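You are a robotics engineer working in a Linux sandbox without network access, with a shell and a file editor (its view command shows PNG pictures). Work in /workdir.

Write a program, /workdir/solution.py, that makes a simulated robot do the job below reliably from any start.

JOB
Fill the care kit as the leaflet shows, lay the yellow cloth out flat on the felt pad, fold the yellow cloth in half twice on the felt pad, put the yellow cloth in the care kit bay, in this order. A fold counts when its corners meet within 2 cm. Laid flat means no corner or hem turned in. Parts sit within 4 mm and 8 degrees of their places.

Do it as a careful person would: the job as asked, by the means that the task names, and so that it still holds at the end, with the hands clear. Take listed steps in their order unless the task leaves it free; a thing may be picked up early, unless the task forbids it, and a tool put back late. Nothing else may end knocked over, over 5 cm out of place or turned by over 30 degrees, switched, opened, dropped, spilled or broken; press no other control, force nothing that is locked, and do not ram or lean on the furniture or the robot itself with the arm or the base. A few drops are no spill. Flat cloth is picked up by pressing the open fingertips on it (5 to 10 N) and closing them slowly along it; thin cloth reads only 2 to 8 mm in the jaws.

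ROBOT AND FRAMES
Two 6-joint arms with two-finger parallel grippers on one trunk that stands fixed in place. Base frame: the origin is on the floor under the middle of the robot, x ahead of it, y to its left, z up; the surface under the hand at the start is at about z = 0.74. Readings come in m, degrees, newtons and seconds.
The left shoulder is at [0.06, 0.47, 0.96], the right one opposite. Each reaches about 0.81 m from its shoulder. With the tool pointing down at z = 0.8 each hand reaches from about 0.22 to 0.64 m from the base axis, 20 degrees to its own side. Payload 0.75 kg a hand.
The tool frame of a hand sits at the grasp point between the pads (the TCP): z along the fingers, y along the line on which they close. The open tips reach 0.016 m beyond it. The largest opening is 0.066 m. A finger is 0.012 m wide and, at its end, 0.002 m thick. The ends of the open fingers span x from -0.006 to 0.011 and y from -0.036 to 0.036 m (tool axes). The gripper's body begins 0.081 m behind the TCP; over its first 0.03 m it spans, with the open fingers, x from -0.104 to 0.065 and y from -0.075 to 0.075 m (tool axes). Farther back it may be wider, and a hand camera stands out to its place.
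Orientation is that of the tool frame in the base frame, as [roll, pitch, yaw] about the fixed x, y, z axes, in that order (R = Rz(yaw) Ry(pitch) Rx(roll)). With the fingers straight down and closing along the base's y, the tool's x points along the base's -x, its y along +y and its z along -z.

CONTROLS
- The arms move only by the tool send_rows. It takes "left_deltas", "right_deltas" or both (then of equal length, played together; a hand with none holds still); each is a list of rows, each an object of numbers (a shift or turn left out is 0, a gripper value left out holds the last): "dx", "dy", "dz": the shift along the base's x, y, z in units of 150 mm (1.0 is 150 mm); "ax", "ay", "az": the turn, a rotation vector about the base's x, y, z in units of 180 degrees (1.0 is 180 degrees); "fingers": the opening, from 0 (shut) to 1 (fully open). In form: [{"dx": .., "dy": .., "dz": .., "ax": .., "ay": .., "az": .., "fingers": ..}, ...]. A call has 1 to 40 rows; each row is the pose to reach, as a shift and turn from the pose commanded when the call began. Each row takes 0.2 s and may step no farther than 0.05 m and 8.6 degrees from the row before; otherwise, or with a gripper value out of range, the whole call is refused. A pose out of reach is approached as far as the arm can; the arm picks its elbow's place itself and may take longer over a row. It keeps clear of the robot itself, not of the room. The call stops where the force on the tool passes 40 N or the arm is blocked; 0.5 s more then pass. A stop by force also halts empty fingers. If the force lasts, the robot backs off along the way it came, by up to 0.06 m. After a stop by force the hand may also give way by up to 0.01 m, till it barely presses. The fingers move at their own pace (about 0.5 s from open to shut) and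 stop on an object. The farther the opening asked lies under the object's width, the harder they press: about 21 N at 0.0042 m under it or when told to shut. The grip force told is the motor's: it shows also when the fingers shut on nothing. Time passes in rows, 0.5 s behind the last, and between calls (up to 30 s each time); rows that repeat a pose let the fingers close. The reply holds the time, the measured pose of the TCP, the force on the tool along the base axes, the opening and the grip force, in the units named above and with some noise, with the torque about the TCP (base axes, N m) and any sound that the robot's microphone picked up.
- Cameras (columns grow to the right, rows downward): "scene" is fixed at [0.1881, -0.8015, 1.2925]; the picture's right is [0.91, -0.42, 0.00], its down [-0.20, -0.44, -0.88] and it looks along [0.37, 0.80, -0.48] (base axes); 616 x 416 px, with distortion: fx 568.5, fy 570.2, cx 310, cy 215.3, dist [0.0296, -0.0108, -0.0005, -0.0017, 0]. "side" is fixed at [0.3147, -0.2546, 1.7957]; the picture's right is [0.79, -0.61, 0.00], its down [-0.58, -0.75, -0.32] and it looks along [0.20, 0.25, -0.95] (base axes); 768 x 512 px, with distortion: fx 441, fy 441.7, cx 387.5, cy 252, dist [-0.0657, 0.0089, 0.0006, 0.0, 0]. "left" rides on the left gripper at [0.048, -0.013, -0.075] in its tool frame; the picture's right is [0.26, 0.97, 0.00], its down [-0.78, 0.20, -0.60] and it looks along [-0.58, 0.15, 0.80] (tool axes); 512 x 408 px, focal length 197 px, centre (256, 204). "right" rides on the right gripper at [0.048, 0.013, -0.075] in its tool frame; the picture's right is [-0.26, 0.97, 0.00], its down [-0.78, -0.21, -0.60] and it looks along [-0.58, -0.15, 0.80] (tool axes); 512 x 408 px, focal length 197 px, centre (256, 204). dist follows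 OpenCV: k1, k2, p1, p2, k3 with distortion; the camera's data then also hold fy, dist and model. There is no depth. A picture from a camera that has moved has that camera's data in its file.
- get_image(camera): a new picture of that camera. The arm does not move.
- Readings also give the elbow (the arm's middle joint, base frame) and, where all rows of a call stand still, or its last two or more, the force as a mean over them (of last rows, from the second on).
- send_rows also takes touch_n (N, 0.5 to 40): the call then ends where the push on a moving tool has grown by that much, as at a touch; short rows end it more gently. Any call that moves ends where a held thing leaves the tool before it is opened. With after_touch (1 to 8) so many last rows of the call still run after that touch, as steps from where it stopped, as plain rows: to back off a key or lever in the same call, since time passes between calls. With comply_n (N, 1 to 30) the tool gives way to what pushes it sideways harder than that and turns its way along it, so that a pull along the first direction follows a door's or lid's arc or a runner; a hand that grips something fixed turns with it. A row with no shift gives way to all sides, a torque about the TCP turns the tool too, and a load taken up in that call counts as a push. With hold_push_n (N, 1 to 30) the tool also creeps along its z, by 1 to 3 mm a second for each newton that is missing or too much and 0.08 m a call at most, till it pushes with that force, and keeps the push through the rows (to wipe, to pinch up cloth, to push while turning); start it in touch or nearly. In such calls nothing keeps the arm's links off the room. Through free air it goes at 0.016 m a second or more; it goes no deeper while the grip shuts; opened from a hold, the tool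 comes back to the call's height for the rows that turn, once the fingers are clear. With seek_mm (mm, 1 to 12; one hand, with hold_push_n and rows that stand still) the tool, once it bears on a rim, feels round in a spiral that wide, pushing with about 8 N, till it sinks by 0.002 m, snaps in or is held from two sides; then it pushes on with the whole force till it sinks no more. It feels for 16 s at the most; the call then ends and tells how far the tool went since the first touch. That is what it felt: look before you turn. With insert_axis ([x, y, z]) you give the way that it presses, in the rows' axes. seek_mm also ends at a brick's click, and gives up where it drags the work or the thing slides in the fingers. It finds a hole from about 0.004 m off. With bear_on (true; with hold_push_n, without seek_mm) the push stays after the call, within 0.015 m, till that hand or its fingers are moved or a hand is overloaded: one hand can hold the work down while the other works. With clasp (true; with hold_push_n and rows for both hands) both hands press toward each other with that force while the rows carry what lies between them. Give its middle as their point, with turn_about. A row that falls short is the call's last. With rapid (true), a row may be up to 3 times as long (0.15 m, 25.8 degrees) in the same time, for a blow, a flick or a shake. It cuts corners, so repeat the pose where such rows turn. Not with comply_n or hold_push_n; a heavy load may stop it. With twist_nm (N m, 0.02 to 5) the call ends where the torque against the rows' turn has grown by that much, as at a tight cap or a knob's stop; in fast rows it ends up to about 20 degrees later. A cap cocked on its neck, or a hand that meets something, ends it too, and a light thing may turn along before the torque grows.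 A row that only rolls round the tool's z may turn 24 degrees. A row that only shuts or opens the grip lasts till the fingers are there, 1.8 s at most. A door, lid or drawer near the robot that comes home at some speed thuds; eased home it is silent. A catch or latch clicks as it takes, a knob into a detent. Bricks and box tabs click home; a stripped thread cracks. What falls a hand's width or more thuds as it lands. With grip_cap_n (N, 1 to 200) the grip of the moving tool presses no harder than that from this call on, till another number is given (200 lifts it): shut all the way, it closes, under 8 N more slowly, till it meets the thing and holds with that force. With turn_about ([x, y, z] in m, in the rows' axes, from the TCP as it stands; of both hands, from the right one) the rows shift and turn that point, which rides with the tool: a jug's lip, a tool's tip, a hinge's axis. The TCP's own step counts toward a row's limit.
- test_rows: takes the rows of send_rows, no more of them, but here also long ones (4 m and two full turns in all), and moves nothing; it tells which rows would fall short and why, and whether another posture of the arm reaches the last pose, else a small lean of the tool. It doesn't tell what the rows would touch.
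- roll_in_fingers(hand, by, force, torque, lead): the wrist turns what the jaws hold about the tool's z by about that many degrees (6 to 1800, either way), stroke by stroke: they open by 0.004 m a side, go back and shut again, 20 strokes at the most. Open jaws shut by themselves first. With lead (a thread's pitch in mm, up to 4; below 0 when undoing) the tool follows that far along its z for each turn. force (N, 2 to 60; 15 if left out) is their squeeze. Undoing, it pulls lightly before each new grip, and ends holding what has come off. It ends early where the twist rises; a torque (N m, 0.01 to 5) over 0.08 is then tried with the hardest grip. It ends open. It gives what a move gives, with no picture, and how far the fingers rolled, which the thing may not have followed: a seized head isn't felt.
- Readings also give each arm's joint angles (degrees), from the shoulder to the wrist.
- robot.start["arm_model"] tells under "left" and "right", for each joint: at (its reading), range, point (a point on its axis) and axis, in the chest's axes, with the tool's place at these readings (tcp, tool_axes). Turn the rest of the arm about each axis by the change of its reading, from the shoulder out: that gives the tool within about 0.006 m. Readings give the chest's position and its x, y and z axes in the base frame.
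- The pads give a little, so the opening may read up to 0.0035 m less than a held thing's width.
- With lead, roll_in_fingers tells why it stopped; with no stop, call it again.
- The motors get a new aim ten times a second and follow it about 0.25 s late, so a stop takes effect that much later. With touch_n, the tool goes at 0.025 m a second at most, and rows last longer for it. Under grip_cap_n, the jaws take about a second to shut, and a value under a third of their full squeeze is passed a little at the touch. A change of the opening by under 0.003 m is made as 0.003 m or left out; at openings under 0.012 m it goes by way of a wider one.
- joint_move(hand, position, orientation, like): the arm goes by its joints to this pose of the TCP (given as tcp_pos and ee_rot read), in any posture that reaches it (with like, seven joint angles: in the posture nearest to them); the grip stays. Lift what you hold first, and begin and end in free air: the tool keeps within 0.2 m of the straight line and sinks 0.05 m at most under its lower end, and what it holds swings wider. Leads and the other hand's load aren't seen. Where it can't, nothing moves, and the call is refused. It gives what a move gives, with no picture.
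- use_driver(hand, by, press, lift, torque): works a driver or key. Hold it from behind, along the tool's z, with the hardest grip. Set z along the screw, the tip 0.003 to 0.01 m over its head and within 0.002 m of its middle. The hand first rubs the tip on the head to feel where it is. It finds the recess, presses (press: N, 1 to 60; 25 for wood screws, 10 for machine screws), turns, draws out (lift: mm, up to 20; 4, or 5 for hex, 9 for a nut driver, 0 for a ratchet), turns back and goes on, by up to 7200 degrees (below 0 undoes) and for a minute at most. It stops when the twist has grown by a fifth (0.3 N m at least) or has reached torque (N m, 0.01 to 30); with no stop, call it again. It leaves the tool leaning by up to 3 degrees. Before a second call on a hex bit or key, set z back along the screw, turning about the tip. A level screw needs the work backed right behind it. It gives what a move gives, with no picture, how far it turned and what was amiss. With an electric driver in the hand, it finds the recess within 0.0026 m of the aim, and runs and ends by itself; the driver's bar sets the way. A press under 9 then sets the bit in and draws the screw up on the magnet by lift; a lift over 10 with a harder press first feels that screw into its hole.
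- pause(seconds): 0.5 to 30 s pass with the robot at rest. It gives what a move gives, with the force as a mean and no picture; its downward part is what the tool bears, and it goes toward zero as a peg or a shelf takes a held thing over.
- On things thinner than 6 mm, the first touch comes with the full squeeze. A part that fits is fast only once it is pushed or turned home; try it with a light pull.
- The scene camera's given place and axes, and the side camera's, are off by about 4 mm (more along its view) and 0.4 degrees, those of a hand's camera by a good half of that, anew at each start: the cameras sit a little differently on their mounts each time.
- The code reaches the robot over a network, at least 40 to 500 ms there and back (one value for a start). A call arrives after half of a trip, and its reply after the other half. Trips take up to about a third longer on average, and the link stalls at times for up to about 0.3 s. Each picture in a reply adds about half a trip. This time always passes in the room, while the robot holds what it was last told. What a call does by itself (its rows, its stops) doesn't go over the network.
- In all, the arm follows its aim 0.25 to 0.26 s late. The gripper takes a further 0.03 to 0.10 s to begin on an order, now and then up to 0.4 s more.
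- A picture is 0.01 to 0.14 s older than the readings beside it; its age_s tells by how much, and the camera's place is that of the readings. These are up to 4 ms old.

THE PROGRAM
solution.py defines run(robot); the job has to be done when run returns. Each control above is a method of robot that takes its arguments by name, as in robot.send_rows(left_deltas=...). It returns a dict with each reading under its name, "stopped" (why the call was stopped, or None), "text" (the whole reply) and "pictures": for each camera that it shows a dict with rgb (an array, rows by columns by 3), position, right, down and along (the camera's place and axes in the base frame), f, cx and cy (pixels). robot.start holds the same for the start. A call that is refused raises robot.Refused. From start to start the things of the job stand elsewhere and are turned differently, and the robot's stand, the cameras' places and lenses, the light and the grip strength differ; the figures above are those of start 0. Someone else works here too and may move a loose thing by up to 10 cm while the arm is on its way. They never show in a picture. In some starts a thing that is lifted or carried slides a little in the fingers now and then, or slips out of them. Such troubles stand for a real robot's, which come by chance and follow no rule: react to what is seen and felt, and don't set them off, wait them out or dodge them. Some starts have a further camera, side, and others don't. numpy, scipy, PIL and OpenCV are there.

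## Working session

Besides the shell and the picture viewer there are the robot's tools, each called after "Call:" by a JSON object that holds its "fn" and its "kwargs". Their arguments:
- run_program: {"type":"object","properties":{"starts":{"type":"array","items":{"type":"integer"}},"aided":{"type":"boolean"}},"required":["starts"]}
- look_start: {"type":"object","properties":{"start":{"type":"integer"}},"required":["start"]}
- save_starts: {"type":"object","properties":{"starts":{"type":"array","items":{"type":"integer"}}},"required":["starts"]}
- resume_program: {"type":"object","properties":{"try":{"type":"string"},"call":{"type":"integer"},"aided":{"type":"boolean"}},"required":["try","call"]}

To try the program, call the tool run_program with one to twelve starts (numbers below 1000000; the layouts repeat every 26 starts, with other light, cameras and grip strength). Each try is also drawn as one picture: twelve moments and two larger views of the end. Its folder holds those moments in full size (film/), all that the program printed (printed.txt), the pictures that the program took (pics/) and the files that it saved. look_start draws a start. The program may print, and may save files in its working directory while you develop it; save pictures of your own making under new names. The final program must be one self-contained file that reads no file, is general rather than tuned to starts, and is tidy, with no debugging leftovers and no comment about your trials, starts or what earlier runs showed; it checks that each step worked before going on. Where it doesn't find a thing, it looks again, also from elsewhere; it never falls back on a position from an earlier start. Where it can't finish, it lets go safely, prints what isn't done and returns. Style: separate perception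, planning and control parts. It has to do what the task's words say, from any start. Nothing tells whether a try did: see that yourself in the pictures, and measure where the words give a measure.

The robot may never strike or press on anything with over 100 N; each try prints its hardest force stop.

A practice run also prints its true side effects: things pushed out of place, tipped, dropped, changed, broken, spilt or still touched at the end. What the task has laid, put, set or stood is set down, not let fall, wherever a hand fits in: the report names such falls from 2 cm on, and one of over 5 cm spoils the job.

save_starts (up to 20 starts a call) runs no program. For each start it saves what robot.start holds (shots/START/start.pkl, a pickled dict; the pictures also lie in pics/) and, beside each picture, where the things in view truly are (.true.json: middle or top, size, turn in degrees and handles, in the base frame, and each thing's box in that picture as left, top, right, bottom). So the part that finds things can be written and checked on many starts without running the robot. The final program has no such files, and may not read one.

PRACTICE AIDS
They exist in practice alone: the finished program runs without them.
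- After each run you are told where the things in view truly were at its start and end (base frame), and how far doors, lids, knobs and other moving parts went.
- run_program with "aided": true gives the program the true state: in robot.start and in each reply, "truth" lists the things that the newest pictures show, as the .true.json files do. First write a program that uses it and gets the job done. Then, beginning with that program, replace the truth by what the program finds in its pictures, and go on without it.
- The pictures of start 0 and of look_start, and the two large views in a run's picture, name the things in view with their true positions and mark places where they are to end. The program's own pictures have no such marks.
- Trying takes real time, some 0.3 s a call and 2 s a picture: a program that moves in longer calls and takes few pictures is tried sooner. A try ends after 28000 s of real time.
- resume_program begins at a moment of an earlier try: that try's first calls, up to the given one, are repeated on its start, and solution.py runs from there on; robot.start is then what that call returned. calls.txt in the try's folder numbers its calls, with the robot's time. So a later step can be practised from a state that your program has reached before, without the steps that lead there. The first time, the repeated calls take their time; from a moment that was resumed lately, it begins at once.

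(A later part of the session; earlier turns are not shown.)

```bash
cd /workdir; cat dev/src/a_geometry.py dev/src/b_models.py
```

```text
import itertools
from dataclasses import dataclass, field

import cv2
import numpy as np
from scipy import ndimage
from scipy.optimize import linear_sum_assignment
from scipy.spatial.distance import cdist
from scipy.spatial.transform import Rotation

# ======================================================================================
# Geometry and kinematics
# ======================================================================================

UP = np.array([0.0, 0.0, 1.0])
DEG = np.pi / 180


def unit(v):
    v = np.asarray(v, float)
    return v / (np.linalg.norm(v, axis=-1, keepdims=True) + 1e-12)


def wrap(angle, period=2 * np.pi):
    return (angle + period / 2) % period - period / 2


def _plane_turn(angle, i, j):
    angle = np.asarray(angle, float)
    R = np.zeros(angle.shape + (3, 3))
    R[..., 3 - i - j, 3 - i - j] = 1
    R[..., i, i] = R[..., j, j] = np.cos(angle)
    R[..., j, i] = np.sin(angle)
    R[..., i, j] = -np.sin(angle)
    return R


def rot_y(angle):
    return _plane_turn(angle, 2, 0)


def rot_z(angle):
    return _plane_turn(angle, 0, 1)


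def rot_exp(vector):
    return Rotation.from_rotvec(vector).as_matrix()


def rot_log(R):
    return Rotation.from_matrix(R).as_rotvec()


def heading_vector(angle):
    return np.array([np.cos(angle), np.sin(angle), 0.0])


def tool_rotation(heading, lean):
    """Fingers down, closing level and across `heading`, their tips swung toward it by `lean`."""
    return rot_z(heading) @ rot_y(np.pi - np.asarray(lean, float))


@dataclass
class Pose:
    R: np.ndarray
    p: np.ndarray

    def __matmul__(self, other):
        return Pose(self.R @ other.R, self.R @ other.p + self.p)

    def inverse(self):
        return Pose(self.R.T, -self.R.T @ self.p)

    def apply(self, points):
        return np.asarray(points) @ self.R.T + self.p

    def local(self, points):
        return (np.asarray(points) - self.p) @ self.R

    def shifted(self, shift):
        return Pose(self.R, self.p + shift)

    def raised(self, height):
        return self.shifted(UP * height)

    def nudged(self, step):
        """Turned about its own origin by step[:3] and shifted by step[3:], in the parent's axes."""
        return Pose(rot_exp(step[:3]) @ self.R, self.p + step[3:])

    def step_to(self, other):
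        return np.r_[rot_log(other.R @ self.R.T), other.p - self.p]

    @property
    def yaw(self):
        return np.arctan2(self.R[1, 0], self.R[0, 0])


def upright(x, y, z, yaw=0.0):
    return Pose(rot_z(yaw), np.array([x, y, z], float))


def freedom(pose, turns=(), shifts=(), pivot=None):
    """Nudges of a pose, one a column: turns about axes through a pivot, and shifts."""
    arm = np.zeros(3) if pivot is None else pose.p - pivot
    columns = [np.r_[turn, np.cross(turn, arm)] for turn in turns]
    return np.array(columns + [np.r_[0, 0, 0, shift] for shift in shifts]).T


def sliding(pose, shift, turn):
    """The freedom of a thing that rests on a level surface."""
    return freedom(pose, [UP * turn], np.eye(3)[:2] * shift)


class Kinematics:
    """One arm: waist, shoulder, elbow and a spherical wrist. Joint values are its readings in radians."""

    JOINTS = [0, 1, 3, 4, 5, 6]
    REACH = 0.600
    EASY = np.array([0, 0, 0, 0, 1.0, 0])      # picks the posture with the wrist bent downward

    def __init__(self, model, chest):
        points = np.array(model["point"]) + chest
        self.side = float(np.sign(model["axis"][0][2]))
        self.shoulder = points[1]
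        upper = points[3] - points[1]
        self.upper = np.linalg.norm(upper)
        self.fore = np.linalg.norm(points[5] - points[3])
        self.hand = np.linalg.norm(np.array(model["tcp"]) + chest - points[5])
        outward = upper @ heading_vector(self.side * model["at"][0] * DEG)
        self.crook = np.arctan2(outward, upper[2]) - model["at"][1] * DEG
        self.limits = np.array(model["range"])[self.JOINTS] * DEG

    def chain(self, q):
        """Joint axes, points on them, tool rotation and TCP, for one posture or an array of them."""
        q = np.asarray(q, float)
        waist = rot_z(self.side * q[..., 0])
        upper = waist @ rot_y(q[..., 1] + self.crook)
        fore = waist @ rot_y(q[..., 1] + q[..., 2])
        rolled = fore @ rot_z(self.side * q[..., 3])
        tool = rolled @ rot_y(q[..., 4]) @ rot_z(self.side * q[..., 5])
        elbow = self.shoulder + self.upper * upper[..., 2]
        wrist = elbow + self.fore * fore[..., 2]
        shoulder = np.broadcast_to(self.shoulder, elbow.shape)
        axes = [self.side * waist[..., 2], waist[..., 1], waist[..., 1],
                self.side * fore[..., 2], rolled[..., 1], self.side * tool[..., 2]]
        points = [shoulder, shoulder, elbow, wrist, wrist, wrist]
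        return np.stack(axes, -2), np.stack(points, -2), tool, wrist + self.hand * tool[..., 2]

    def forward(self, q):
        return Pose(*self.chain(q)[2:])

    def jacobian(self, q):
        axes, points, _, tcp = self.chain(q)
        return np.vstack([axes.T, np.cross(axes, tcp - points).T])

    def postures(self, R, p):
        """Both elbow-up postures for tool poses, shape (..., 2, 6), and the wrist's distance from the shoulder."""
        w = p - self.hand * R[..., 2] - self.shoulder
        azimuth = np.arctan2(w[..., 1], w[..., 0])
        span = np.linalg.norm(w, axis=-1)
        cosine = (span ** 2 - self.upper ** 2 - self.fore ** 2) / (2 * self.upper * self.fore)
        bend = np.arccos(np.clip(cosine, -1, 1))
        upper = np.arctan2(np.hypot(w[..., 0], w[..., 1]), w[..., 2]) - np.arctan2(
            self.fore * np.sin(bend), self.upper + self.fore * np.cos(bend))
        M = np.swapaxes(rot_z(azimuth) @ rot_y(upper + bend), -1, -2) @ R
        pitch = np.arccos(np.clip(M[..., 2, 2], -1, 1))
        roll = np.arctan2(M[..., 1, 2], M[..., 0, 2])
        spin = np.arctan2(M[..., 2, 1], -M[..., 2, 0])
        arm = [self.side * azimuth, upper - self.crook, bend + self.crook]
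        plain = np.stack(arm + [self.side * roll, pitch, self.side * spin], -1)
        flipped = np.stack(arm + [wrap(self.side * roll + np.pi), -pitch, wrap(self.side * spin + np.pi)], -1)
        return np.stack([plain, flipped], -2), span

    def within_limits(self, q, margin=3 * DEG):
        return np.all((q > self.limits[:, 0] + margin) & (q < self.limits[:, 1] - margin), axis=-1)

    def inverse(self, pose, near, reach=REACH, margin=3 * DEG):
        """The posture for a pose that lies nearest to `near`, or None where there is none."""
        options, span = self.postures(pose.R, pose.p)
        options = [q for q in options if self.within_limits(q, margin)]
        if span > reach or not options:
            return None
        return min(options, key=lambda q: np.abs(q - near).sum())

    def gravity_torque(self, q):
        axes, points, _, tcp = self.chain(q)
        links = [(0.8, (points[1] + points[2]) / 2, 2), (0.75, (points[2] + points[3]) / 2, 3),
                 (0.6, (points[3] + tcp) / 2, 6)]
        torque = np.zeros(6)
        for mass, centre, carriers in links:
            torque[:carriers] -= 9.81 * mass * (axes * np.cross(centre - points, UP)).sum(1)[:carriers]
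        return torque


# ======================================================================================
# Models: the shapes and colours of the things of the job, and of the gripper
# ======================================================================================

TABLE = 0.74
WORK_AREA = np.array([[0.24, -0.66], [0.90, 0.66]])
TABLE_COLOUR = np.array([120.0, 150.0, 176.0])

# Mean and spread of log(red / green), log(blue / green) and log(brightness), with the table at TABLE_COLOUR.
MATERIALS = {
    "table": ([-0.20, 0.15, 5.02], [0.030, 0.022, 0.20]),
    "felt": ([-0.02, -0.01, 4.70], [0.028, 0.028, 0.15]),
    "wood": ([0.20, -0.31, 5.12], [0.080, 0.075, 0.33]),
    "cork": ([0.16, -0.29, 5.10], [0.060, 0.090, 0.33]),
    "paper": ([0.00, -0.03, 5.42], [0.030, 0.040, 0.17]),
    "label": ([0.00, -0.03, 5.00], [0.035, 0.035, 0.42]),
    "cloth": ([0.19, -0.91, 5.02], [0.055, 0.200, 0.25]),
    "amber": ([0.42, -0.40, 4.35], [0.170, 0.300, 0.35]),
    "black": ([-0.02, -0.02, 3.95], [0.050, 0.050, 0.40]),
    "lid": ([-0.38, -0.16, 4.62], [0.110, 0.060, 0.28]),
    "steel": ([-0.11, 0.06, 4.62], [0.080, 0.070, 0.25]),
    "handle": ([0.40, -0.28, 4.28], [0.110, 0.160, 0.25]),
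    "brass": ([0.19, -0.62, 4.55], [0.080, 0.180, 0.20]),
    "bristle": ([0.04, -0.17, 5.28], [0.050, 0.090, 0.25]),
    "green": ([-0.22, -0.20, 4.85], [0.045, 0.035, 0.30]),
    "cream": ([0.04, -0.24, 5.12], [0.045, 0.100, 0.35]),
    "orange": ([0.47, -0.60, 4.70], [0.100, 0.150, 0.35]),
    "red": ([0.68, -0.17, 4.35], [0.170, 0.090, 0.35]),
}


@dataclass
class Outline:
    """Points on edges. `contrast` weighs the colours so that they rise toward an edge's left, seen
    from above; where it is zero, any change of colour counts."""

    points: np.ndarray
    along: np.ndarray
    contrast: np.ndarray

    def where(self, keep):
        return Outline(self.points[keep], self.along[keep], self.contrast[keep])

    @staticmethod
    def of_lines(corners, spacing, contrast=(0, 0, 0)):
        points, along = [], []
        for a, b in zip(corners[:-1], corners[1:]):
            count = max(1, round(np.linalg.norm(b - a) / spacing))
            points += [a + (b - a) * (i + 1) / (count + 1) for i in range(count)]
            along += [unit(b - a)] * count
        return Outline(np.array(points), np.array(along), np.tile(np.array(contrast, float), (len(points), 1)))

    @staticmethod
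    def join(outlines):
        return Outline(*[np.vstack([getattr(o, name) for o in outlines]) for name in ("points", "along", "contrast")])


@dataclass
class Solid:
    """An upright prism. `half` is (radius,) or the half sides of a rectangle. Its lower and upper rims
    show as edges, set in by their bevels, unless those are None."""

    material: str
    bottom: float
    top: float
    half: tuple
    centre: tuple = (0.0, 0.0)
    bevels: tuple = (0.0003, 0.0003)

    @property
    def round(self):
        return len(self.half) == 1

    def rim(self, height, inset=0.0):
        """The corners round the prism, anticlockwise, the first one repeated."""
        if self.round:
            angles = np.linspace(0, 2 * np.pi, 41)
            corners = np.c_[np.cos(angles), np.sin(angles)]
        else:
            corners = np.array([[1, 1], [-1, 1], [-1, -1], [1, -1], [1, 1]])
        return np.c_[corners * np.subtract(self.half, inset) + self.centre, np.full(len(corners), height)]

    def distance(self, points):
        flat = np.abs(points[..., :2] - self.centre)
        if self.round:
            side = np.hypot(flat[..., 0], flat[..., 1]) - self.half[0]
        else:
            side = np.maximum(flat[..., 0] - self.half[0], flat[..., 1] - self.half[1])
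        end = np.maximum(self.bottom - points[..., 2], points[..., 2] - self.top)
        return np.where((side > 0) & (end > 0), np.hypot(side, end), np.maximum(side, end))

    def skin(self, spacing):
        """Patches of the surface: their middles, and their outward normals times their areas."""
        points, faces = [], []
        rim = self.rim(0)[::2] if self.round else self.rim(0)
        layers = max(1, round((self.top - self.bottom) / spacing))
        for a, b in zip(rim[:-1], rim[1:]):
            count = max(1, round(np.linalg.norm(b - a) / spacing))
            for i, j in itertools.product(range(count), range(layers)):
                height = self.bottom + (self.top - self.bottom) * (j + 0.5) / layers
                points.append(a + (b - a) * (i + 0.5) / count + UP * height)
                faces.append(np.cross(b - a, UP) / count * (self.top - self.bottom) / layers)
        sides = 2 * np.resize(self.half, 2)
        counts = np.maximum(2, np.round(sides / spacing)).astype(int)
        for cell in itertools.product(*map(range, counts)):
            place = ((np.array(cell) + 0.5) / counts - 0.5) * sides
            if not self.round or np.hypot(*place) < self.half[0]:
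                points += [np.r_[place + self.centre, self.top], np.r_[place + self.centre, self.bottom]]
                faces += [UP * np.prod(sides / counts), -UP * np.prod(sides / counts)]
        return np.array(points), np.array(faces)

    def outline(self, eye, spacing):
        """The edges and outlines that face an eye."""
        inset = 0.0 if self.round else self.bevels[0]
        low, high = self.rim(self.bottom + 0.001, inset), self.rim(self.top - 0.001, inset)
        facing = (np.cross(np.diff(low, axis=0), UP) * (eye - low[:-1])).sum(1) > 0
        sides = (facing != np.roll(facing, 1)) | (facing & (not self.round))
        lines = [np.array([low[i], high[i]]) for i in np.flatnonzero(sides) if any(self.bevels)]
        for height, bevel, whole in zip((self.bottom, self.top), self.bevels, (eye[2] < self.bottom, eye[2] > self.top)):
            if bevel is not None:
                rim = self.rim(height, bevel)
                lines += [rim[i:i + 2] for i in np.flatnonzero(facing | whole)]
        return [Outline.of_lines(line, spacing) for line in lines]


class Shape:
    """Solids stacked in a frame whose origin is the middle of the foot."""

    def __init__(self, solids, spacing=0.003, markings=None):
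        self.solids, self.markings = solids, markings
        self.height = max(solid.top for solid in solids)
        self.radius = max(np.linalg.norm(solid.half) for solid in solids)
        self.extent = np.hypot(self.radius, self.height / 2)
        self.round = all(solid.round for solid in solids)
        self.corners = np.vstack([solid.rim(z) for solid in solids for z in (solid.bottom, solid.top)])
        self.skin = []
        for solid in solids:
            points, faces = solid.skin(spacing)
            bare = self.distance(points + 0.0005 * unit(faces)) > 0
            self.skin.append((solid.material, points[bare], faces[bare]))

    def distance(self, points):
        return np.min([solid.distance(points) for solid in self.solids], axis=0)

    def rests(self):
        """Its ways to lie on the table other than upright, as poses with its middle over the origin."""
        turns = [rot_y(np.pi / 2)]
        if self.round and self.height < self.radius:
            turns.append(rot_y(np.pi))
        elif not self.round and len(set(self.solids[0].half)) > 1:
            turns.append(rot_y(np.pi / 2) @ rot_z(np.pi / 2))
        return [Pose(R, UP * (TABLE - (self.corners @ R[2]).min()) - R[:, 2] * [1, 1, 0] * self.height / 2) for R in turns]

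    def outline(self, eye):
        return self.markings or Outline.join([line for solid in self.solids for line in solid.outline(eye, 0.0012)])


@dataclass
class Thing:
    shape: Shape
    pose: Pose

    def distance(self, points):
        return self.shape.distance(self.pose.local(points))

    @property
    def middle(self):
        return self.pose.apply(UP * self.shape.height / 2)

    @property
    def extent(self):
        return self.shape.extent


@dataclass
class Part:
    """A part of the kit, held at one of the heights `grips` over its foot. Its pocket is a hollow in
    the tray's frame, in which it stands turned by `turn`."""

    name: str
    shape: Shape
    grips: tuple
    pocket: Solid
    turn: float = 0.0
    swatch: tuple = None

    @property
    def symmetry(self):
        """The least turn about its axis that leaves it as it was; zero for a round part."""
        half = self.shape.solids[0].half
        return 0.0 if self.shape.round else np.pi / 2 if half[0] == half[1] else np.pi

    @property
    def seat(self):
        return upright(*self.pocket.centre, self.pocket.bottom, self.turn)

    def width(self, azimuth, height):
        """What the fingers close on when they come from this azimuth."""
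        half = next(solid.half for solid in self.shape.solids if solid.top >= height)
        return 2 * (half[0] if self.shape.round else np.abs([np.sin(azimuth), np.cos(azimuth)]) @ half)


TRAY_HEIGHT = 0.026
BAY = Solid("wood", 0.006, TRAY_HEIGHT, (0.088, 0.088), (-0.054, 0.0))


def _pocket(u, v, depth, *half):
    return Solid("wood", TRAY_HEIGHT - depth, TRAY_HEIGHT, half, (u, v))


def _stick(colour, v, swatch):
    shape = Shape([Solid(colour, 0, 0.056, (0.007, 0.007))])
    return Part(f"{colour} filler stick", shape, (0.049,), _pocket(0.068, v, 0.014, 0.0078, 0.0078), swatch=swatch)


def _turned(*layers):
    """A round shape from layers of (material, top, radius, lower bevel, upper bevel), in millimetres."""
    solids, bottom = [], 0.0
    for material, top, radius, *bevels in layers:
        bevels = tuple(None if bevel is None else bevel / 1000 for bevel in bevels)
        solids.append(Solid(material, bottom, top / 1000, (radius / 1000,), bevels=bevels))
        bottom = top / 1000
    return Shape(solids)


# In the order of the leaflet. A stick's hole is the one beside the swatch of its colour.
PARTS = [
    Part("small oil bottle",
         _turned(("amber", 16.5, 17.2, 0.4, None), ("label", 51.2, 17.3, 0.01, 0.01), ("amber", 59, 17.1, None, None),
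                 ("amber", 69.5, 13, None, None), ("black", 86, 10.4, 0.2, 1.5)),
         (0.047, 0.079), _pocket(0.116, 0.062, 0.014, 0.0179)),
    Part("beeswax tin", _turned(("steel", 15.6, 25.2, 0.3, None), ("lid", 23.4, 25.2, 0.2, 0.9)),
         (0.023,), _pocket(0.116, 0.002, 0.009, 0.026)),
    Part("round wax dauber",
         _turned(("handle", 37.7, 12.1, 0.4, 0.01), ("brass", 48, 12.2, None, None), ("bristle", 73, 12.6, None, 0.9)),
         (0.040, 0.062), _pocket(0.116, -0.060, 0.014, 0.01285)),
    Part("cork rubbing block", Shape([Solid("cork", 0, 0.032, (0.025, 0.014))]),
         (0.028,), _pocket(0.064, -0.056, 0.014, 0.015, 0.026), turn=np.pi / 2),
    _stick("cream", 0.074, (0, 0.5, 0.5)),
    _stick("orange", 0.047, (0, -0.3, -0.7)),
    _stick("red", 0.020, (0, -0.8, -0.2)),
    _stick("black", -0.007, (-0.7, -0.3, 0)),
]


def _tray():
    body, darker = Solid("wood", 0, TRAY_HEIGHT, (0.150, 0.096)), (-0.5, -0.4, -0.1)
    lines = [Outline.of_lines(body.rim(TRAY_HEIGHT), 0.004, (1, 0, -0.3)),
             Outline.of_lines(BAY.rim(TRAY_HEIGHT), 0.004, darker)]
    for part in PARTS:
        lines.append(Outline.of_lines(part.pocket.rim(TRAY_HEIGHT), 0.0015, darker))
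        if part.swatch:
            swatch = Solid("wood", 0, 0, (0.006, 0.008), (0.0483, part.pocket.centre[1]))
            lines.append(Outline.of_lines(swatch.rim(TRAY_HEIGHT), 0.002, part.swatch))
    return Shape([body], 0.012, Outline.join(lines))


def _pad():
    body = Solid("felt", 0, 0.003, (0.175, 0.185))
    return Shape([body], 0.02, Outline.of_lines(body.rim(body.top), 0.005, (0.3, -0.3, -1)))


TRAY = _tray()
PAD = _pad()
STICK_BLOCK = Shape([Solid("green", 0, 0.018, (0.048, 0.040))], 0.006)
STICK_HOLES = np.array([[u, v, 0.006] for u in (-0.025, 0.025) for v in (-0.021, 0.021)])
LEAFLET = Shape([Solid("paper", 0, 0.297, (0.015, 0.21), (0.015, 0))], 0.02)
LEAFLET_REST = Pose(rot_y(27 * DEG), UP * TABLE)
SHAPES = {"tray": TRAY, "pad": PAD, "leaflet": LEAFLET, "stick block": STICK_BLOCK} | {part.name: part.shape for part in PARTS}
STANDING = upright(0, 0, TABLE)
FELT = TABLE + PAD.height
CLOTH_SIDE = 0.28

# One finger in the tool's frame, y counted from its inner face, as two convex pieces.
FINGER = [
    np.array([[7.3, 0.9, 17.3], [7.3, 3, 17.3], [-1.2, 0, 15.5], [-27.9, 7.8, -53.4], [18.1, 6.6, -37.4],
              [14, 14, -14], [19, 19, -30], [-28, 20, -53]]) / 1000,
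    np.array([[18, 6.6, -37], [21, 19, -31], [22, 27, -35], [23, 36, -44], [24, 40, -56], [22, 7, -62],
              [-28, 7.8, -53], [-28, 60, -70], [-20, 8, -75]]) / 1000,
]
# The straight edges of the right hand's open fingers that its camera sees against the room.
FINGER_EDGES = np.array([[[-1.2, 32.9, 15.5], [-28.0, 40.5, -53.4]], [[-1.3, -32.9, 15.5], [-27.8, -40.9, -53.4]],
                         [[7.5, 36.1, 17.4], [14.5, 47.2, -13.8]], [[7.5, -36.1, 17.4], [14.4, -47.1, -13.9]]]) / 1000
# The rest of the gripper, as boxes from corner to corner: rail, camera, counterweight and motor.
GRIPPER = np.array([[[-30, -75, -105], [30, 75, -76]], [[30, -32, -105], [66, 32, -72]],
                    [[-118, -25, -140], [-30, 25, -90]], [[-34, -34, -200], [34, 34, -105]]]) / 1000
# The whole gripper as balls: x, y, z and radius.
BALLS = np.array([[0, -48, -90, 36], [0, 0, -90, 36], [0, 48, -90, 36], [46, 0, -89, 34], [-55, 0, -115, 34],
                  [-95, 0, -115, 34], [0, 0, -135, 45], [0, 0, -185, 45], [0, 0, -50, 28]]) / 1000
FOREARM_RADIUS = 0.04
PADS = np.array([0.002, 0.0, 0.006])       # the point between the fingers that is laid on a part's axis
TIPS = np.array([0.003, 0.0, 0.0165])
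OPENING = 0.066
```

```bash
cd /workdir; cat dev/src/c_perception.py
```

```text
# ======================================================================================
# Perception: pictures, and the fitting of shapes to their colours and edges
# ======================================================================================

RANDOM = np.random.default_rng(0)
ODD_COLOUR = 0.05      # the density of colours that no material explains


def camera_pose(picture):
    axes = np.array([picture["right"], picture["down"], picture["along"]]).T
    return Pose(Rotation.from_matrix(axes).as_matrix(), np.array(picture["position"], float))


def sample(image, pixels):
    """An image's values at fractional pixels of any shape; zero outside it."""
    flat = pixels.reshape(-1, 2).astype(np.float32)
    padded = np.vstack([flat, np.zeros((-len(flat) % 1000, 2), np.float32)]).reshape(-1, 1000, 2)
    values = cv2.remap(image, padded, None, cv2.INTER_LINEAR)
    return values.reshape(padded.size // 2, -1)[:len(flat)].reshape(pixels.shape[:-1] + image.shape[2:])


def table_gain(rgb):
    """How much brighter than TABLE_COLOUR the table shows in a picture, by channel."""
    colours = rgb[::2, ::2].reshape(-1, 3).astype(float)
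    blue = colours[(colours[:, 2] > 1.22 * colours[:, 0]) & (colours[:, 1] > colours[:, 0]) & (colours[:, 2] > 80)]
    return np.median(blue, axis=0) / TABLE_COLOUR if len(blue) > 500 else np.ones(3)


class View:
    """A picture with the camera's pose, in colours that are evened out by the gain."""

    def __init__(self, picture, pose, gain):
        self.pose = pose
        self.focal = np.array([picture["f"], picture.get("fy", picture["f"])])
        self.centre = np.array([picture["cx"], picture["cy"]]) - 0.5
        rgb = np.ascontiguousarray(picture["rgb"])
        if "dist" in picture:
            matrix = np.vstack([np.c_[np.diag(self.focal), self.centre], UP])
            rgb = cv2.undistort(rgb, matrix, np.array(picture["dist"], float))
        self.rgb = (rgb / gain).astype(np.float32)
        self.clear = np.zeros(rgb.shape[:2], np.float32)
        self.clear[2:-2, 2:-2] = 1
        self._likelihoods = {}
        self.expect([])

    def project(self, points):
        return self.project_local(self.pose.local(points))

    def project_local(self, points):
        return points[..., :2] / np.maximum(points[..., 2:], 0.004) * self.focal + self.centre

    def rays(self, pixels):
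        flat = (np.asarray(pixels) - self.centre) / self.focal
        return np.concatenate([flat, np.ones_like(flat[..., :1])], -1) @ self.pose.R.T

    def on_level(self, pixels, height):
        rays = self.rays(pixels)
        return self.pose.p + rays * (height - self.pose.p[2]) / np.minimum(rays[..., 2:], -1e-3)

    def paint(self, image, points, value, margin=0):
        """Fills the picture of the convex hull of points."""
        local = self.pose.local(points)
        ahead, behind = local[local[:, 2] > 0.004], local[local[:, 2] <= 0.004]
        if len(ahead):
            a, b = ahead[:, None], behind[None]
            crossings = (a + (b - a) * (a[..., 2:] - 0.004) / (a[..., 2:] - b[..., 2:])).reshape(-1, 3)
            pixels = self.project_local(np.vstack([ahead, crossings]))
            hull = cv2.convexHull(np.round(pixels).astype(np.int32))
            cv2.fillConvexPoly(image, hull, value)
            if margin:
                cv2.polylines(image, [hull], True, value, 2 * margin)

    def hide_fingers(self, tool, gap):
        for piece, side in itertools.product(FINGER, (1, -1)):
            self.paint(self.clear, tool.apply((piece + [0, gap / 2, 0]) * [1, side, 1]), 0, margin=2)

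    def hide_arm(self, hand):
        _, joints, _, _ = hand.kin.chain(hand.posture)
        cube = np.array(list(itertools.product((-1, 1), repeat=3)))
        for ends in (joints[1:3], joints[2:4]):
            self.paint(self.clear, (ends[:, None] + 1.3 * FOREARM_RADIUS * cube).reshape(-1, 3), 0)
        for box in GRIPPER:
            self.paint(self.clear, hand.pose.apply(box.mean(0) + cube * (np.ptp(box, axis=0) / 2 + 0.01)), 0)
        self.hide_fingers(hand.pose, hand.gap)

    def yellowness(self):
        return (self.rgb[..., 1] - self.rgb[..., 2]) / (self.rgb[..., 1] + 60)

    def likelihood(self, material):
        if material not in self._likelihoods:
            logs = np.log(cv2.GaussianBlur(self.rgb, (0, 0), 0.6) + 8)
            tone = np.dstack([logs[..., 0] - logs[..., 1], logs[..., 2] - logs[..., 1], np.log(self.rgb.mean(2) + 8)])
            mean, spread = np.array(MATERIALS[material], np.float32)
            misfit = (((tone - mean) / spread) ** 2).sum(2)
            self._likelihoods[material] = (1 + misfit / 7) ** -5 / (14 * spread.prod()) + np.float32(ODD_COLOUR)
        return self._likelihoods[material]

    def expect(self, grounds, covers=()):
        """Tells what lies behind a thing that is looked for, and what may stand before it."""
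        self.grounds, self.covers = list(grounds), list(covers)
        self._evidence = {}

    def table_top(self):
        """The pixels within the outline of the bare table."""
        bare = cv2.morphologyEx((self.likelihood("table") > 40).astype(np.uint8), cv2.MORPH_OPEN, np.ones((7, 7)))
        _, labels, stats, centres = cv2.connectedComponentsWithStats(bare)
        spots = self.on_level(centres, TABLE)[:, :2]
        inside = np.all((spots > WORK_AREA[0]) & (spots < WORK_AREA[1]), axis=1)
        keep = (stats[:, cv2.CC_STAT_AREA] > 300) & inside
        keep[1 + np.argmax(np.r_[stats[1:, cv2.CC_STAT_AREA], -1]):][:1] = True
        pixels, top = cv2.findNonZero(bare * keep[labels]), np.zeros_like(self.clear)
        return top if pixels is None else cv2.fillConvexPoly(top, cv2.convexHull(pixels), 1)

    def evidence(self, material):
        """By pixel, how much better a material explains the colour than what is expected there."""
        if "ground" not in self._evidence:
            ground, known = self.likelihood("table"), self.table_top()
            for thing in self.grounds:
                area = np.zeros_like(known)
                self.paint(area, thing.pose.apply(thing.shape.corners), 1, margin=1)
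                ground = np.where(area > 0, np.maximum(ground, self.likelihood(thing.shape.solids[0].material)), ground)
                known = np.maximum(known, area)
            for thing in self.covers:
                self.paint(known, thing.pose.apply(thing.shape.corners), 0)
            self.known, self._evidence["ground"] = known * self.clear, ground
        if material not in self._evidence:
            odds = np.log(self.likelihood(material) / self._evidence["ground"])
            self._evidence[material] = np.dstack([np.clip(odds, -3, 5) * self.known, self.known])
        return self._evidence[material]

    def sees(self, points, things):
        """Which points are neither behind the fingers nor behind one of the things."""
        seen = (sample(self.clear, self.project(points)) > 0.99) & (self.pose.local(points)[:, 2] > 0.02)
        rays, lengths = unit(self.pose.p - points), np.linalg.norm(self.pose.p - points, axis=1)
        for thing in things:
            nearest = ((thing.middle - points) * rays).sum(1)
            near = seen & (np.linalg.norm(points + nearest[:, None] * rays - thing.middle, axis=1) < thing.shape.extent)
            ends = np.clip(nearest[near, None] + [-thing.shape.extent, thing.shape.extent], 0.003, lengths[near, None])
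            sight = points[near, None] + np.linspace(*ends.T, 24, axis=1)[..., None] * rays[near, None]
            seen[near] = thing.distance(sight).min(1, initial=1) > -0.0004
        return seen


def colour_match(view, shape, R, p, thin=1):
    """For many poses: the summed evidence for the shape, and the pixels that it was seen in."""
    total = np.zeros((len(p), 2))
    turned = (view.pose.R.T @ R).astype(np.float32).swapaxes(-1, -2)
    origin = view.pose.local(p).astype(np.float32)[:, None]
    for material, points, faces in shape.skin:
        local = points[::thin].astype(np.float32) @ turned + origin
        facing = -(local * (faces[::thin].astype(np.float32) @ turned)).sum(-1)
        area = np.maximum(facing, 0) / np.maximum(local[..., 2], 0.03) ** 3 * view.focal.prod() * thin
        total += np.einsum("ij,ijk->ik", area, sample(view.evidence(material), view.project_local(local)))
    return total.T


def colour_score(views, shape, R, p, thin=1):
    """For many poses: the mean evidence in each view, summed. A view that shows little counts for less."""
    score = 0
    for view in views:
        evidence, pixels = colour_match(view, shape, R, p, thin)
        distance = np.linalg.norm(p + R[..., 2] * shape.height / 2 - view.pose.p, axis=-1)
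        whole = view.focal.prod() * shape.radius * (shape.radius + shape.height) / np.maximum(distance, 0.05) ** 2
        score = score + evidence / (pixels + 0.3 * whole + 20)
    return score


def climb(score, pose, basis, rounds=10, count=200):
    """Cross-entropy search for the nudge of a pose, within about `basis`, that scores best."""
    size = basis.shape[1]
    mean, spread = np.zeros(size), np.eye(size)
    for turn in range(rounds):
        draws = RANDOM.multivariate_normal(mean, spread, count)
        steps = draws @ basis.T
        scores = score(rot_exp(steps[:, :3]) @ pose.R, pose.p + steps[:, 3:], turn / rounds)
        best = draws[np.argsort(-scores * (1 - 0.002 * np.sign(scores) * (draws ** 2).sum(1)))[:count // 8]]
        mean, spread = best.mean(0), 0.75 * np.cov(best.T) + 0.25 * spread
    return mean


def fit_colours(views, thing, basis, thin=3):
    best = climb(lambda R, p, _: sum(colour_match(view, thing.shape, R, p, thin)[0] for view in views), thing.pose, basis)
    return Thing(thing.shape, thing.pose.nudged(basis @ best))


def colour_support(views, thing):
    """The mean evidence for a thing, and the number of pixels that it rests on."""
    evidence, pixels = sum(colour_match(view, thing.shape, thing.pose.R[None], thing.pose.p[None])[:, 0] for view in views)
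    return evidence / (pixels + 20), pixels


def edge_frames(view, points, along):
    """The pixels of edge points given in the camera's frame, and the edges' left normals there."""
    pixels = view.project_local(points)
    tangents = unit(view.project_local(points + 1e-3 * along) - pixels)
    return pixels, np.stack([tangents[..., 1], -tangents[..., 0]], -1)


def colour_rise(change, contrast):
    signed = np.any(contrast != 0, axis=-1)
    return np.where(signed, (change * contrast).sum(-1), np.linalg.norm(change, axis=-1) / 1.5)


def find_edges(view, outline, pose, reach):
    """For each point, its pixel, its normal, how far along that the edge lies, and whether there is one."""
    local = view.pose.inverse() @ pose
    pixels, normals = edge_frames(view, local.apply(outline.points), outline.along @ local.R.T)
    steps = np.arange(-reach - 1.25, reach + 1.3, 0.5)
    lines = pixels[:, None] + steps[:, None] * normals[:, None]
    aside = normals[:, None, ::-1] * [1, -1]
    profile = sum(sample(view.rgb, lines + k * aside) for k in (-1, 0, 1)) / 3
    rise = colour_rise(profile[:, 3:] - profile[:, :-3], outline.contrast[:, None])
    places = (steps[3:] + steps[:-3]) / 2
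    peak = np.argmax(rise[:, 1:-1] * np.exp(-0.5 * (places[1:-1] / reach) ** 2), axis=1) + 1
    before, best, after = (rise[np.arange(len(peak)), peak + k] for k in (-1, 0, 1))
    offsets = places[peak] + 0.25 * (before - after) / np.minimum(before - 2 * best + after, -1e-6)
    return pixels, normals, offsets, (best > 7) & (best >= before) & (best >= after)


@dataclass
class Fit:
    pose: Pose
    step: np.ndarray          # in units of the basis
    doubt: np.ndarray         # its covariance
    support: float            # the share of the visible outline that lies on edges
    count: int


def fit_edges(view, outline, pose, basis, step=None, noise=1.0):
    """Nudges a pose within about `basis` till its outline lies on the picture's nearest edges."""
    size = basis.shape[1]
    step = np.zeros(size) if step is None else step
    if len(outline.points) < 5:
        return Fit(pose, np.zeros(size), np.eye(size), 0.0, 0)
    for reach in (5, 3, 2, 2):
        moved = pose.nudged(basis @ step)
        pixels, normals, offsets, found = find_edges(view, outline, moved, reach)
        points = moved.apply(outline.points)
        depths = view.pose.local(points)[:, 2]
        slack = 0.7 + 0.00022 * view.focal[0] / depths
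        gradient = np.c_[normals * view.focal, -(normals * (pixels - view.centre)).sum(1)] @ view.pose.R.T / depths[:, None]
        A = np.c_[np.cross(points - moved.p, gradient), gradient] @ basis
        change = np.zeros(size)
        for scale in reach * np.array([0.6, 0.4, 0.25, 0.25]):
            misses = (offsets - A @ change) / slack
            weights = found / (1 + (misses / scale) ** 2) / (noise * slack) ** 2
            doubt = np.linalg.inv(A.T * weights @ A + np.eye(size))
            change = doubt @ (A.T * weights @ offsets - step)
        step = step + change
    hits = found & (np.abs(offsets - A @ change) < slack)
    return Fit(pose.nudged(basis @ step), step, doubt, hits.mean(), hits.sum())


def seek_edges(view, outline, pose, basis, blur=4.0):
    """A rough step toward the picture's edges, from too far off for `fit_edges`."""
    outline = outline.where(slice(None, None, 1 + len(outline.points) // 300))

    def score(R, p, progress):
        width = max(1.0, blur * (1 - progress))
        smooth = cv2.GaussianBlur(view.rgb, (0, 0), width)
        turned = (view.pose.R.T @ R).swapaxes(-1, -2)
        pixels, normals = edge_frames(view, outline.points @ turned + view.pose.local(p)[:, None], outline.along @ turned)
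        change = sample(smooth, pixels + width * normals) - sample(smooth, pixels - width * normals)
        return (np.tanh(colour_rise(change, outline.contrast) / 25) * sample(view.clear, pixels)).sum(1)

    return climb(score, pose, basis, rounds=12, count=320)


def fit_outline(view, outline, pose, basis, noise=1.0):
    """Fits an outline to the nearest edges, or to farther ones where those suit it better."""
    fits = [fit_edges(view, outline, pose, basis, noise=noise)]
    if fits[0].support < 0.88 and len(outline.points) >= 5:
        fits.append(fit_edges(view, outline, pose, basis, seek_edges(view, outline, pose, basis), noise))
    return max(fits, key=lambda fit: fit.support - 0.004 * fit.step @ fit.step)


def visible_outline(view, thing, others=()):
    """The part of a thing's outline that is in sight, thinned to a few pixels, and its share of the whole."""
    outline = thing.shape.outline(thing.pose.local(view.pose.p))
    cells = np.round(view.project(thing.pose.apply(outline.points)) / 4)
    outline = outline.where(np.unique(cells, axis=0, return_index=True)[1])
    seen = view.sees(thing.pose.apply(outline.points), [thing, *others])
    return outline.where(seen), seen.mean()


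def search(views, shape, rests, turns, area=WORK_AREA):
    """The best pose of a shape on the table. `rests` are its ways to lie there, as poses over the origin."""
< truncated lines 290-295 >
...(0, 0, 0, turn) @ rest
        scores = colour_score(views, shape, pose.R[None], places + pose.p, thin)
        candidates.append((scores.max(), pose.shifted(places[np.argmax(scores)])))
    things = []
    for _, pose in sorted(candidates, key=lambda candidate: -candidate[0])[:3]:
        basis = freedom(pose, [UP * 0.25], np.eye(3)[:2] * spacing, pivot=Thing(shape, pose).middle)
        things.append(fit_colours(views, Thing(shape, pose), basis))
    return max(things, key=lambda thing: colour_score(views, shape, thing.pose.R[None], thing.pose.p[None])[0])


class Calibration:
    """A Kalman filter over what is not known of the arms, and over the places of the tray and the pad.

    Each arm has constant joint offsets, play that changes with its posture, and its camera's seat."""

    SPREADS = {"offsets": np.array([1.5, 1.5, 2.0, 3.0, 3.0, 3.0]) * DEG,
               "play": np.array([0.08, 0.10, 0.12, 0.2, 0.2, 0.2]) * DEG,
               "seat": np.r_[np.full(3, 0.25 * DEG), np.full(3, 0.003)]}
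    LOOSE = np.array([8 * DEG, 0.03, 0.03])

    def __init__(self, hands, landmarks):
        sizes = [((hand, kind), 6) for hand in hands for kind in self.SPREADS] + [(name, 3) for name in landmarks]
        ends = np.cumsum([size for _, size in sizes])
        self.at = {key: slice(end - size, end) for (key, size), end in zip(sizes, ends)}
        self.state = np.zeros(ends[-1])
        self.doubt = np.diag(np.concatenate([self.SPREADS.get(key[1], self.LOOSE) for key, _ in sizes]) ** 2)

    def offsets(self, hand):
        return self.state[self.at[hand, "offsets"]] + self.state[self.at[hand, "play"]]

    def seat(self, hand):
        return self.state[self.at[hand, "seat"]]

    def landmark(self, name):
        yaw, x, y = self.state[self.at[name]]
        return upright(x, y, TABLE, yaw)

    def loosen(self, key, spread, kept=1.0):
        at = self.at[key]
        self.state[at] *= kept
        self.doubt[at] *= kept
        self.doubt[:, at] *= kept
        self.doubt[at, at] += np.diag(np.square(spread))

    def place(self, name, pose):
        self.loosen(name, self.LOOSE, kept=0)
        self.state[self.at[name]] = pose.yaw, pose.p[0], pose.p[1]

    def moved(self, hand, angle):
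        kept = np.exp(-angle / (40 * DEG))
        self.loosen((hand, "play"), self.SPREADS["play"] * np.sqrt(1 - kept ** 2), kept)

    def effects(self, eye, pose, landmark=None):
        """How each unknown moves a thing in the sight of a hand's camera; without a landmark, the hand itself."""
        axes, points, R, _ = eye.kin.chain(eye.posture)
        J = np.zeros((6, len(self.state)))
        J[:, self.at[eye.hand, "seat"]] = -freedom(pose, R.T, R.T, pivot=eye.camera.p)
        if landmark:
            joints = -np.vstack([axes.T, np.cross(axes, pose.p - points).T])
            J[:, self.at[eye.hand, "offsets"]] = J[:, self.at[eye.hand, "play"]] = joints
            J[:, self.at[landmark]] = sliding(pose, 1, 1)
        return J

    def basis(self, J):
        return np.linalg.cholesky(J @ self.doubt @ J.T + 1e-12 * np.eye(6))

    def learn(self, J, step, doubt=None):
        gain = self.doubt @ np.linalg.solve(self.basis(J), J).T
        self.state += gain @ step
        if doubt is not None:
            self.doubt -= gain @ (np.eye(6) - doubt) @ gain.T


class Hand:
    """Where a hand and its camera truly are, by its readings and the calibration."""

    def __init__(self, link, hand, calibration):
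        start = link.robot.start
        self.link, self.hand, self.calibration = link, hand, calibration
        self.kin = Kinematics(start["arm_model"][hand], np.array(start["chest position"]))
        self.mount = self._read_pose().inverse() @ camera_pose(start["pictures"][hand])
        self.gain, self.seated = None, False
        self.last_look = self.joints

    def _read_pose(self):
        readings = self.link.readings
        rotation = Rotation.from_euler("xyz", readings[self.hand + "_ee_rot"], degrees=True)
        return Pose(rotation.as_matrix(), np.array(readings[self.hand + "_tcp_pos"]))

    @property
    def joints(self):
        """The joint readings, sharpened by the finer reading of the tool's place."""
        q = np.array(self.link.readings[self.hand + "_joint angles"])[Kinematics.JOINTS] * DEG
        weights = np.repeat([1 / (0.1 * DEG), 1 / 0.00015], 3)
        A = np.vstack([self.kin.jacobian(q) * weights[:, None], np.eye(6) / (0.04 * DEG)])
        b = np.r_[self.kin.forward(q).step_to(self._read_pose()) * weights, np.zeros(6)]
        return q + np.linalg.lstsq(A, b, rcond=None)[0]

    @property
    def offsets(self):
        return self.calibration.offsets(self.hand)

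    @property
    def posture(self):
        return self.joints + self.offsets

    @property
    def pose(self):
        return self.kin.forward(self.posture)

    @property
    def seat(self):
        return self.mount.nudged(self.calibration.seat(self.hand))

    @property
    def camera(self):
        return self.pose @ self.seat

    @property
    def gap(self):
        return self.link.readings[self.hand + "_finger_gap"]

    def look(self):
        picture = self.link.picture(self.hand)
        self.calibration.moved(self.hand, np.abs(self.joints - self.last_look).max())
        self.last_look = self.joints
        if self.gain is None:
            self.gain = table_gain(picture["rgb"])
        view = View(picture, self.camera, self.gain)
        view.hide_fingers(self.pose, self.gap)
        return view

    def register_fingers(self, view):
        """Finds the camera's seat from a picture of the open fingers. Tells whether they were made out."""
        mirror = [1, np.sign(self.mount.p[1]), 1]
        outline = Outline.join([Outline.of_lines(edge * mirror, 0.001) for edge in FINGER_EDGES])
        view.clear[:] = 1
        for last in (False, True):
            J = self.calibration.effects(self, self.pose)
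            fit = fit_outline(view, outline, self.pose, self.calibration.basis(J), noise=1.2)
            if fit.support > 0.7:
                self.calibration.learn(J, fit.step, fit.doubt if last else None)
                view.pose = self.camera
        view.hide_fingers(self.pose, self.gap)
        return fit.support > 0.7

    def register(self, view, name, others):
        """Corrects the calibration, and the view's pose with it, by a landmark.

        Tells whether that was where it should be, or None if too little of it is in sight."""
        before, found = self.calibration.state.copy(), None
        J = self.calibration.effects(self, self.calibration.landmark(name), name)
        rough = np.linalg.norm(self.calibration.basis(J)[3:]) > 0.006
        for stage in ("colours", "outline", "last")[0 if rough else 2:]:
            thing = Thing(SHAPES[name], self.calibration.landmark(name))
            J = self.calibration.effects(self, thing.pose, name)
            basis, (outline, share) = self.calibration.basis(J), visible_outline(view, thing, others)
            if len(outline.points) < 50 or share < (0.4 if rough or name == "pad" else 0):
                break
            if stage == "colours":
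                step = climb(lambda R, p, _: colour_match(view, thing.shape, R, p, 3)[0], thing.pose, 1.5 * basis) * 1.5
            elif stage == "outline":
                step = fit_edges(view, outline, thing.pose, basis, seek_edges(view, outline, thing.pose, basis / 2) / 2).step
            else:
                fit = fit_outline(view, outline, thing.pose, basis)
                step, found = fit.step, fit.support > (0.78 if rough else 0.68) and fit.step @ fit.step < 50
                LOG(f"   reg {self.hand} {name} r{int(rough)} sup {fit.support:.2f} n {fit.count} chi {step @ step:.1f}") if not found or step @ step > 10 or fit.support < .8 else 0
            self.calibration.learn(J, step, fit.doubt if found else None)
            view.pose = self.camera
        if not found:
            self.calibration.state = before
            view.pose = self.camera
        return found


def LOG(*words):
    print(*words, file=open("log.txt", "a"))


class Scene:
    """Where the things are believed to be. `riders` are the parts in the tray, with their poses in its frame."""

    LANDMARKS = ("tray", "pad")
    GROUNDS = ("tray", "pad", "stick block")

    def __init__(self, link, calibration):
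        self.link, self.calibration = link, calibration
        self.things, self.riders = {}, {}
        self.table_edge = None

    def others(self, *names):
        return [thing for name, thing in self.things.items() if name not in names]

    def put(self, name, pose):
        self.things[name] = Thing(SHAPES[name], pose)

    def ground(self, points):
        """The points dropped onto the table, the pad or the floor of the bay."""
        height = TABLE
        for name, area, level in (("pad", PAD.solids[0], FELT), ("tray", BAY, TABLE + BAY.bottom)):
            within = np.abs(self.things[name].pose.local(points)[..., :2] - area.centre) < area.half
            height = np.where(within.all(-1), level, height)
        return np.concatenate([points[..., :2], height[..., None]], -1)

    def from_pad_edge(self, points):
        beyond = np.abs(self.things["pad"].pose.local(points)[..., :2]) - PAD.solids[0].half
        return np.abs(beyond.max(-1))

    def _follow_landmarks(self):
        for name in self.things.keys() & self.LANDMARKS:
            self.put(name, self.calibration.landmark(name))
        for name, pose in self.riders.items():
            self.put(name, self.things["tray"].pose @ pose)

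    def _expect(self, views, name, covered=True):
        covers = [thing for other, thing in self.things.items() if other not in (name, *self.GROUNDS)]
        for view in views:
            view.expect([self.things[ground] for ground in self.GROUNDS if ground != name and ground in self.things],
                        covers if covered else [])

    def fixed_view(self):
        picture = self.link.picture("scene")
        return View(picture, camera_pose(picture), table_gain(picture["rgb"]))

    def look(self, hand, held=None):
        """A picture from a hand, its pose corrected by the landmarks in it."""
        view = hand.look()
        if not hand.seated and hand.gap > OPENING - 0.002:
            hand.seated = hand.register_fingers(view)
        load = [Thing(held.shape, hand.pose @ held.pose)] if held else []
        clear, view.registered = view.clear, {}
        cloth = cv2.morphologyEx((view.yellowness() > 0.3).astype(np.uint8), cv2.MORPH_OPEN, np.ones((7, 7)))
        view.clear = clear * (1 - cv2.dilate(cloth, np.ones((13, 13))))
        for name in self.LANDMARKS:
            if name in self.things:
                self._expect([view], name)
                view.registered[name] = hand.register(view, name, self.others(name) + load)
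        view.clear = clear
        self._follow_landmarks()
        return view

    def find_landmark(self, name, hand, view):
        """Looks for the tray or the pad anywhere in a hand's view. Tells whether it was found."""
        views = [view, self.fixed_view()]
        self._expect(views, name)
        pose = search(views, SHAPES[name], [STANDING], np.arange(-60, 91, 30) * DEG).pose
        for turn in (0, np.pi, np.pi / 2):
            self.calibration.place(name, pose @ upright(0, 0, 0, turn))
            if hand.register(view, name, self.others(name)):
                self.put(name, pose)
                self._follow_landmarks()
                return True
        return False

    def find(self, name, views):
        """Looks for a loose thing anywhere, standing or lying. Tells whether it was found."""
        self.things.pop(name, None)
        self.riders.pop(name, None)
        shape = SHAPES[name]
        self._expect(views, name)
        rests = [LEAFLET_REST if shape is LEAFLET else STANDING]
        turns = [0] if shape.round or shape is LEAFLET else np.arange(0, 180, 30) * DEG
        found = [search(views, shape, rests, turns)]
        support = [colour_support(views, found[0])]
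        LOG(f"   find {name} {found[0].pose.p.round(3)} {np.round(support[0], 1).tolist()}")
        if support[0][0] > 2 and support[0][1] > 150:
            self.things[name] = found[0]
        return name in self.things

    def find_sticks(self, views):
        """Tells the sticks that are not in the tray apart, in the holes of their block."""
        block = self.things["stick block"].pose
        sticks = [part for part in PARTS if part.swatch and part.name not in self.riders]
        self._expect(views, None, covered=False)
        holes = block.apply(STICK_HOLES)
        scores = np.array([colour_score(views, stick.shape, block.R[None], holes) for stick in sticks])
        for row, hole in zip(*linear_sum_assignment(-scores)):
            self.things.pop(sticks[row].name, None)
            LOG(f"   stick {sticks[row].name} {scores[row].round(1)}")
            if scores[row, hole] > -1:
                self.put(sticks[row].name, Pose(block.R, holes[hole]))

    def refine(self, name, view):
        """Fits a thing anew to a close view. Tells whether it was there."""
        thing, others = self.things[name], self.others(name)
        self._expect([view], name, covered=False)
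        turn = 1e-4 if thing.shape.round and thing.pose.R[2, 2] ** 2 > 0.5 else 3 * DEG
        basis = freedom(thing.pose, [UP * turn], np.diag([0.003, 0.003, 0.0003]), thing.middle)
        fits = [fit_outline(view, visible_outline(view, start, others)[0], start.pose, basis)
                for start in (thing, fit_colours([view], thing, basis[:, :3] * 1.5))]
        fit = max(fits, key=lambda fit: fit.support)
        evidence, pixels = colour_support([view], Thing(thing.shape, fit.pose))
        LOG(f"   refine {[(round(float(f.support), 2), ((f.pose.p - thing.pose.p) * 1000).round(1).tolist()) for f in fits]} n {fit.count} col {evidence:.1f} {pixels:.0f}")
        if evidence < 0.8 or fit.support < 0.3:
            return False
        self.put(name, fit.pose)
        return True

    def fit_held(self, tool, view, held):
        """How a part sits in the fingers, or None if it isn't made out there."""
        x, y, z = tool.R.T
        pose, fits = tool @ held.pose, []
        for turn, shift in ((1 * DEG, 0.001), (5 * DEG, 0.004)):
            basis = freedom(pose, [y * turn, x * 0.6 * DEG, z * 0.6 * DEG], [x * shift, z * shift, y * 0.0005], tool.apply(PADS))
            fits.append(fit_outline(view, visible_outline(view, Thing(held.shape, pose))[0], pose, basis, noise=1.5))
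        LOG(f"   held {[(round(float(f.support), 2), (held.pose.step_to(tool.inverse() @ f.pose) * [57, 57, 57, 1000, 1000, 1000]).round(1).tolist()) for f in fits]} n {fits[0].count}")
        fit = fits[int(fits[1].support > fits[0].support + 0.08)]
        return Thing(held.shape, tool.inverse() @ fit.pose) if fit.support > 0.2 else None
```

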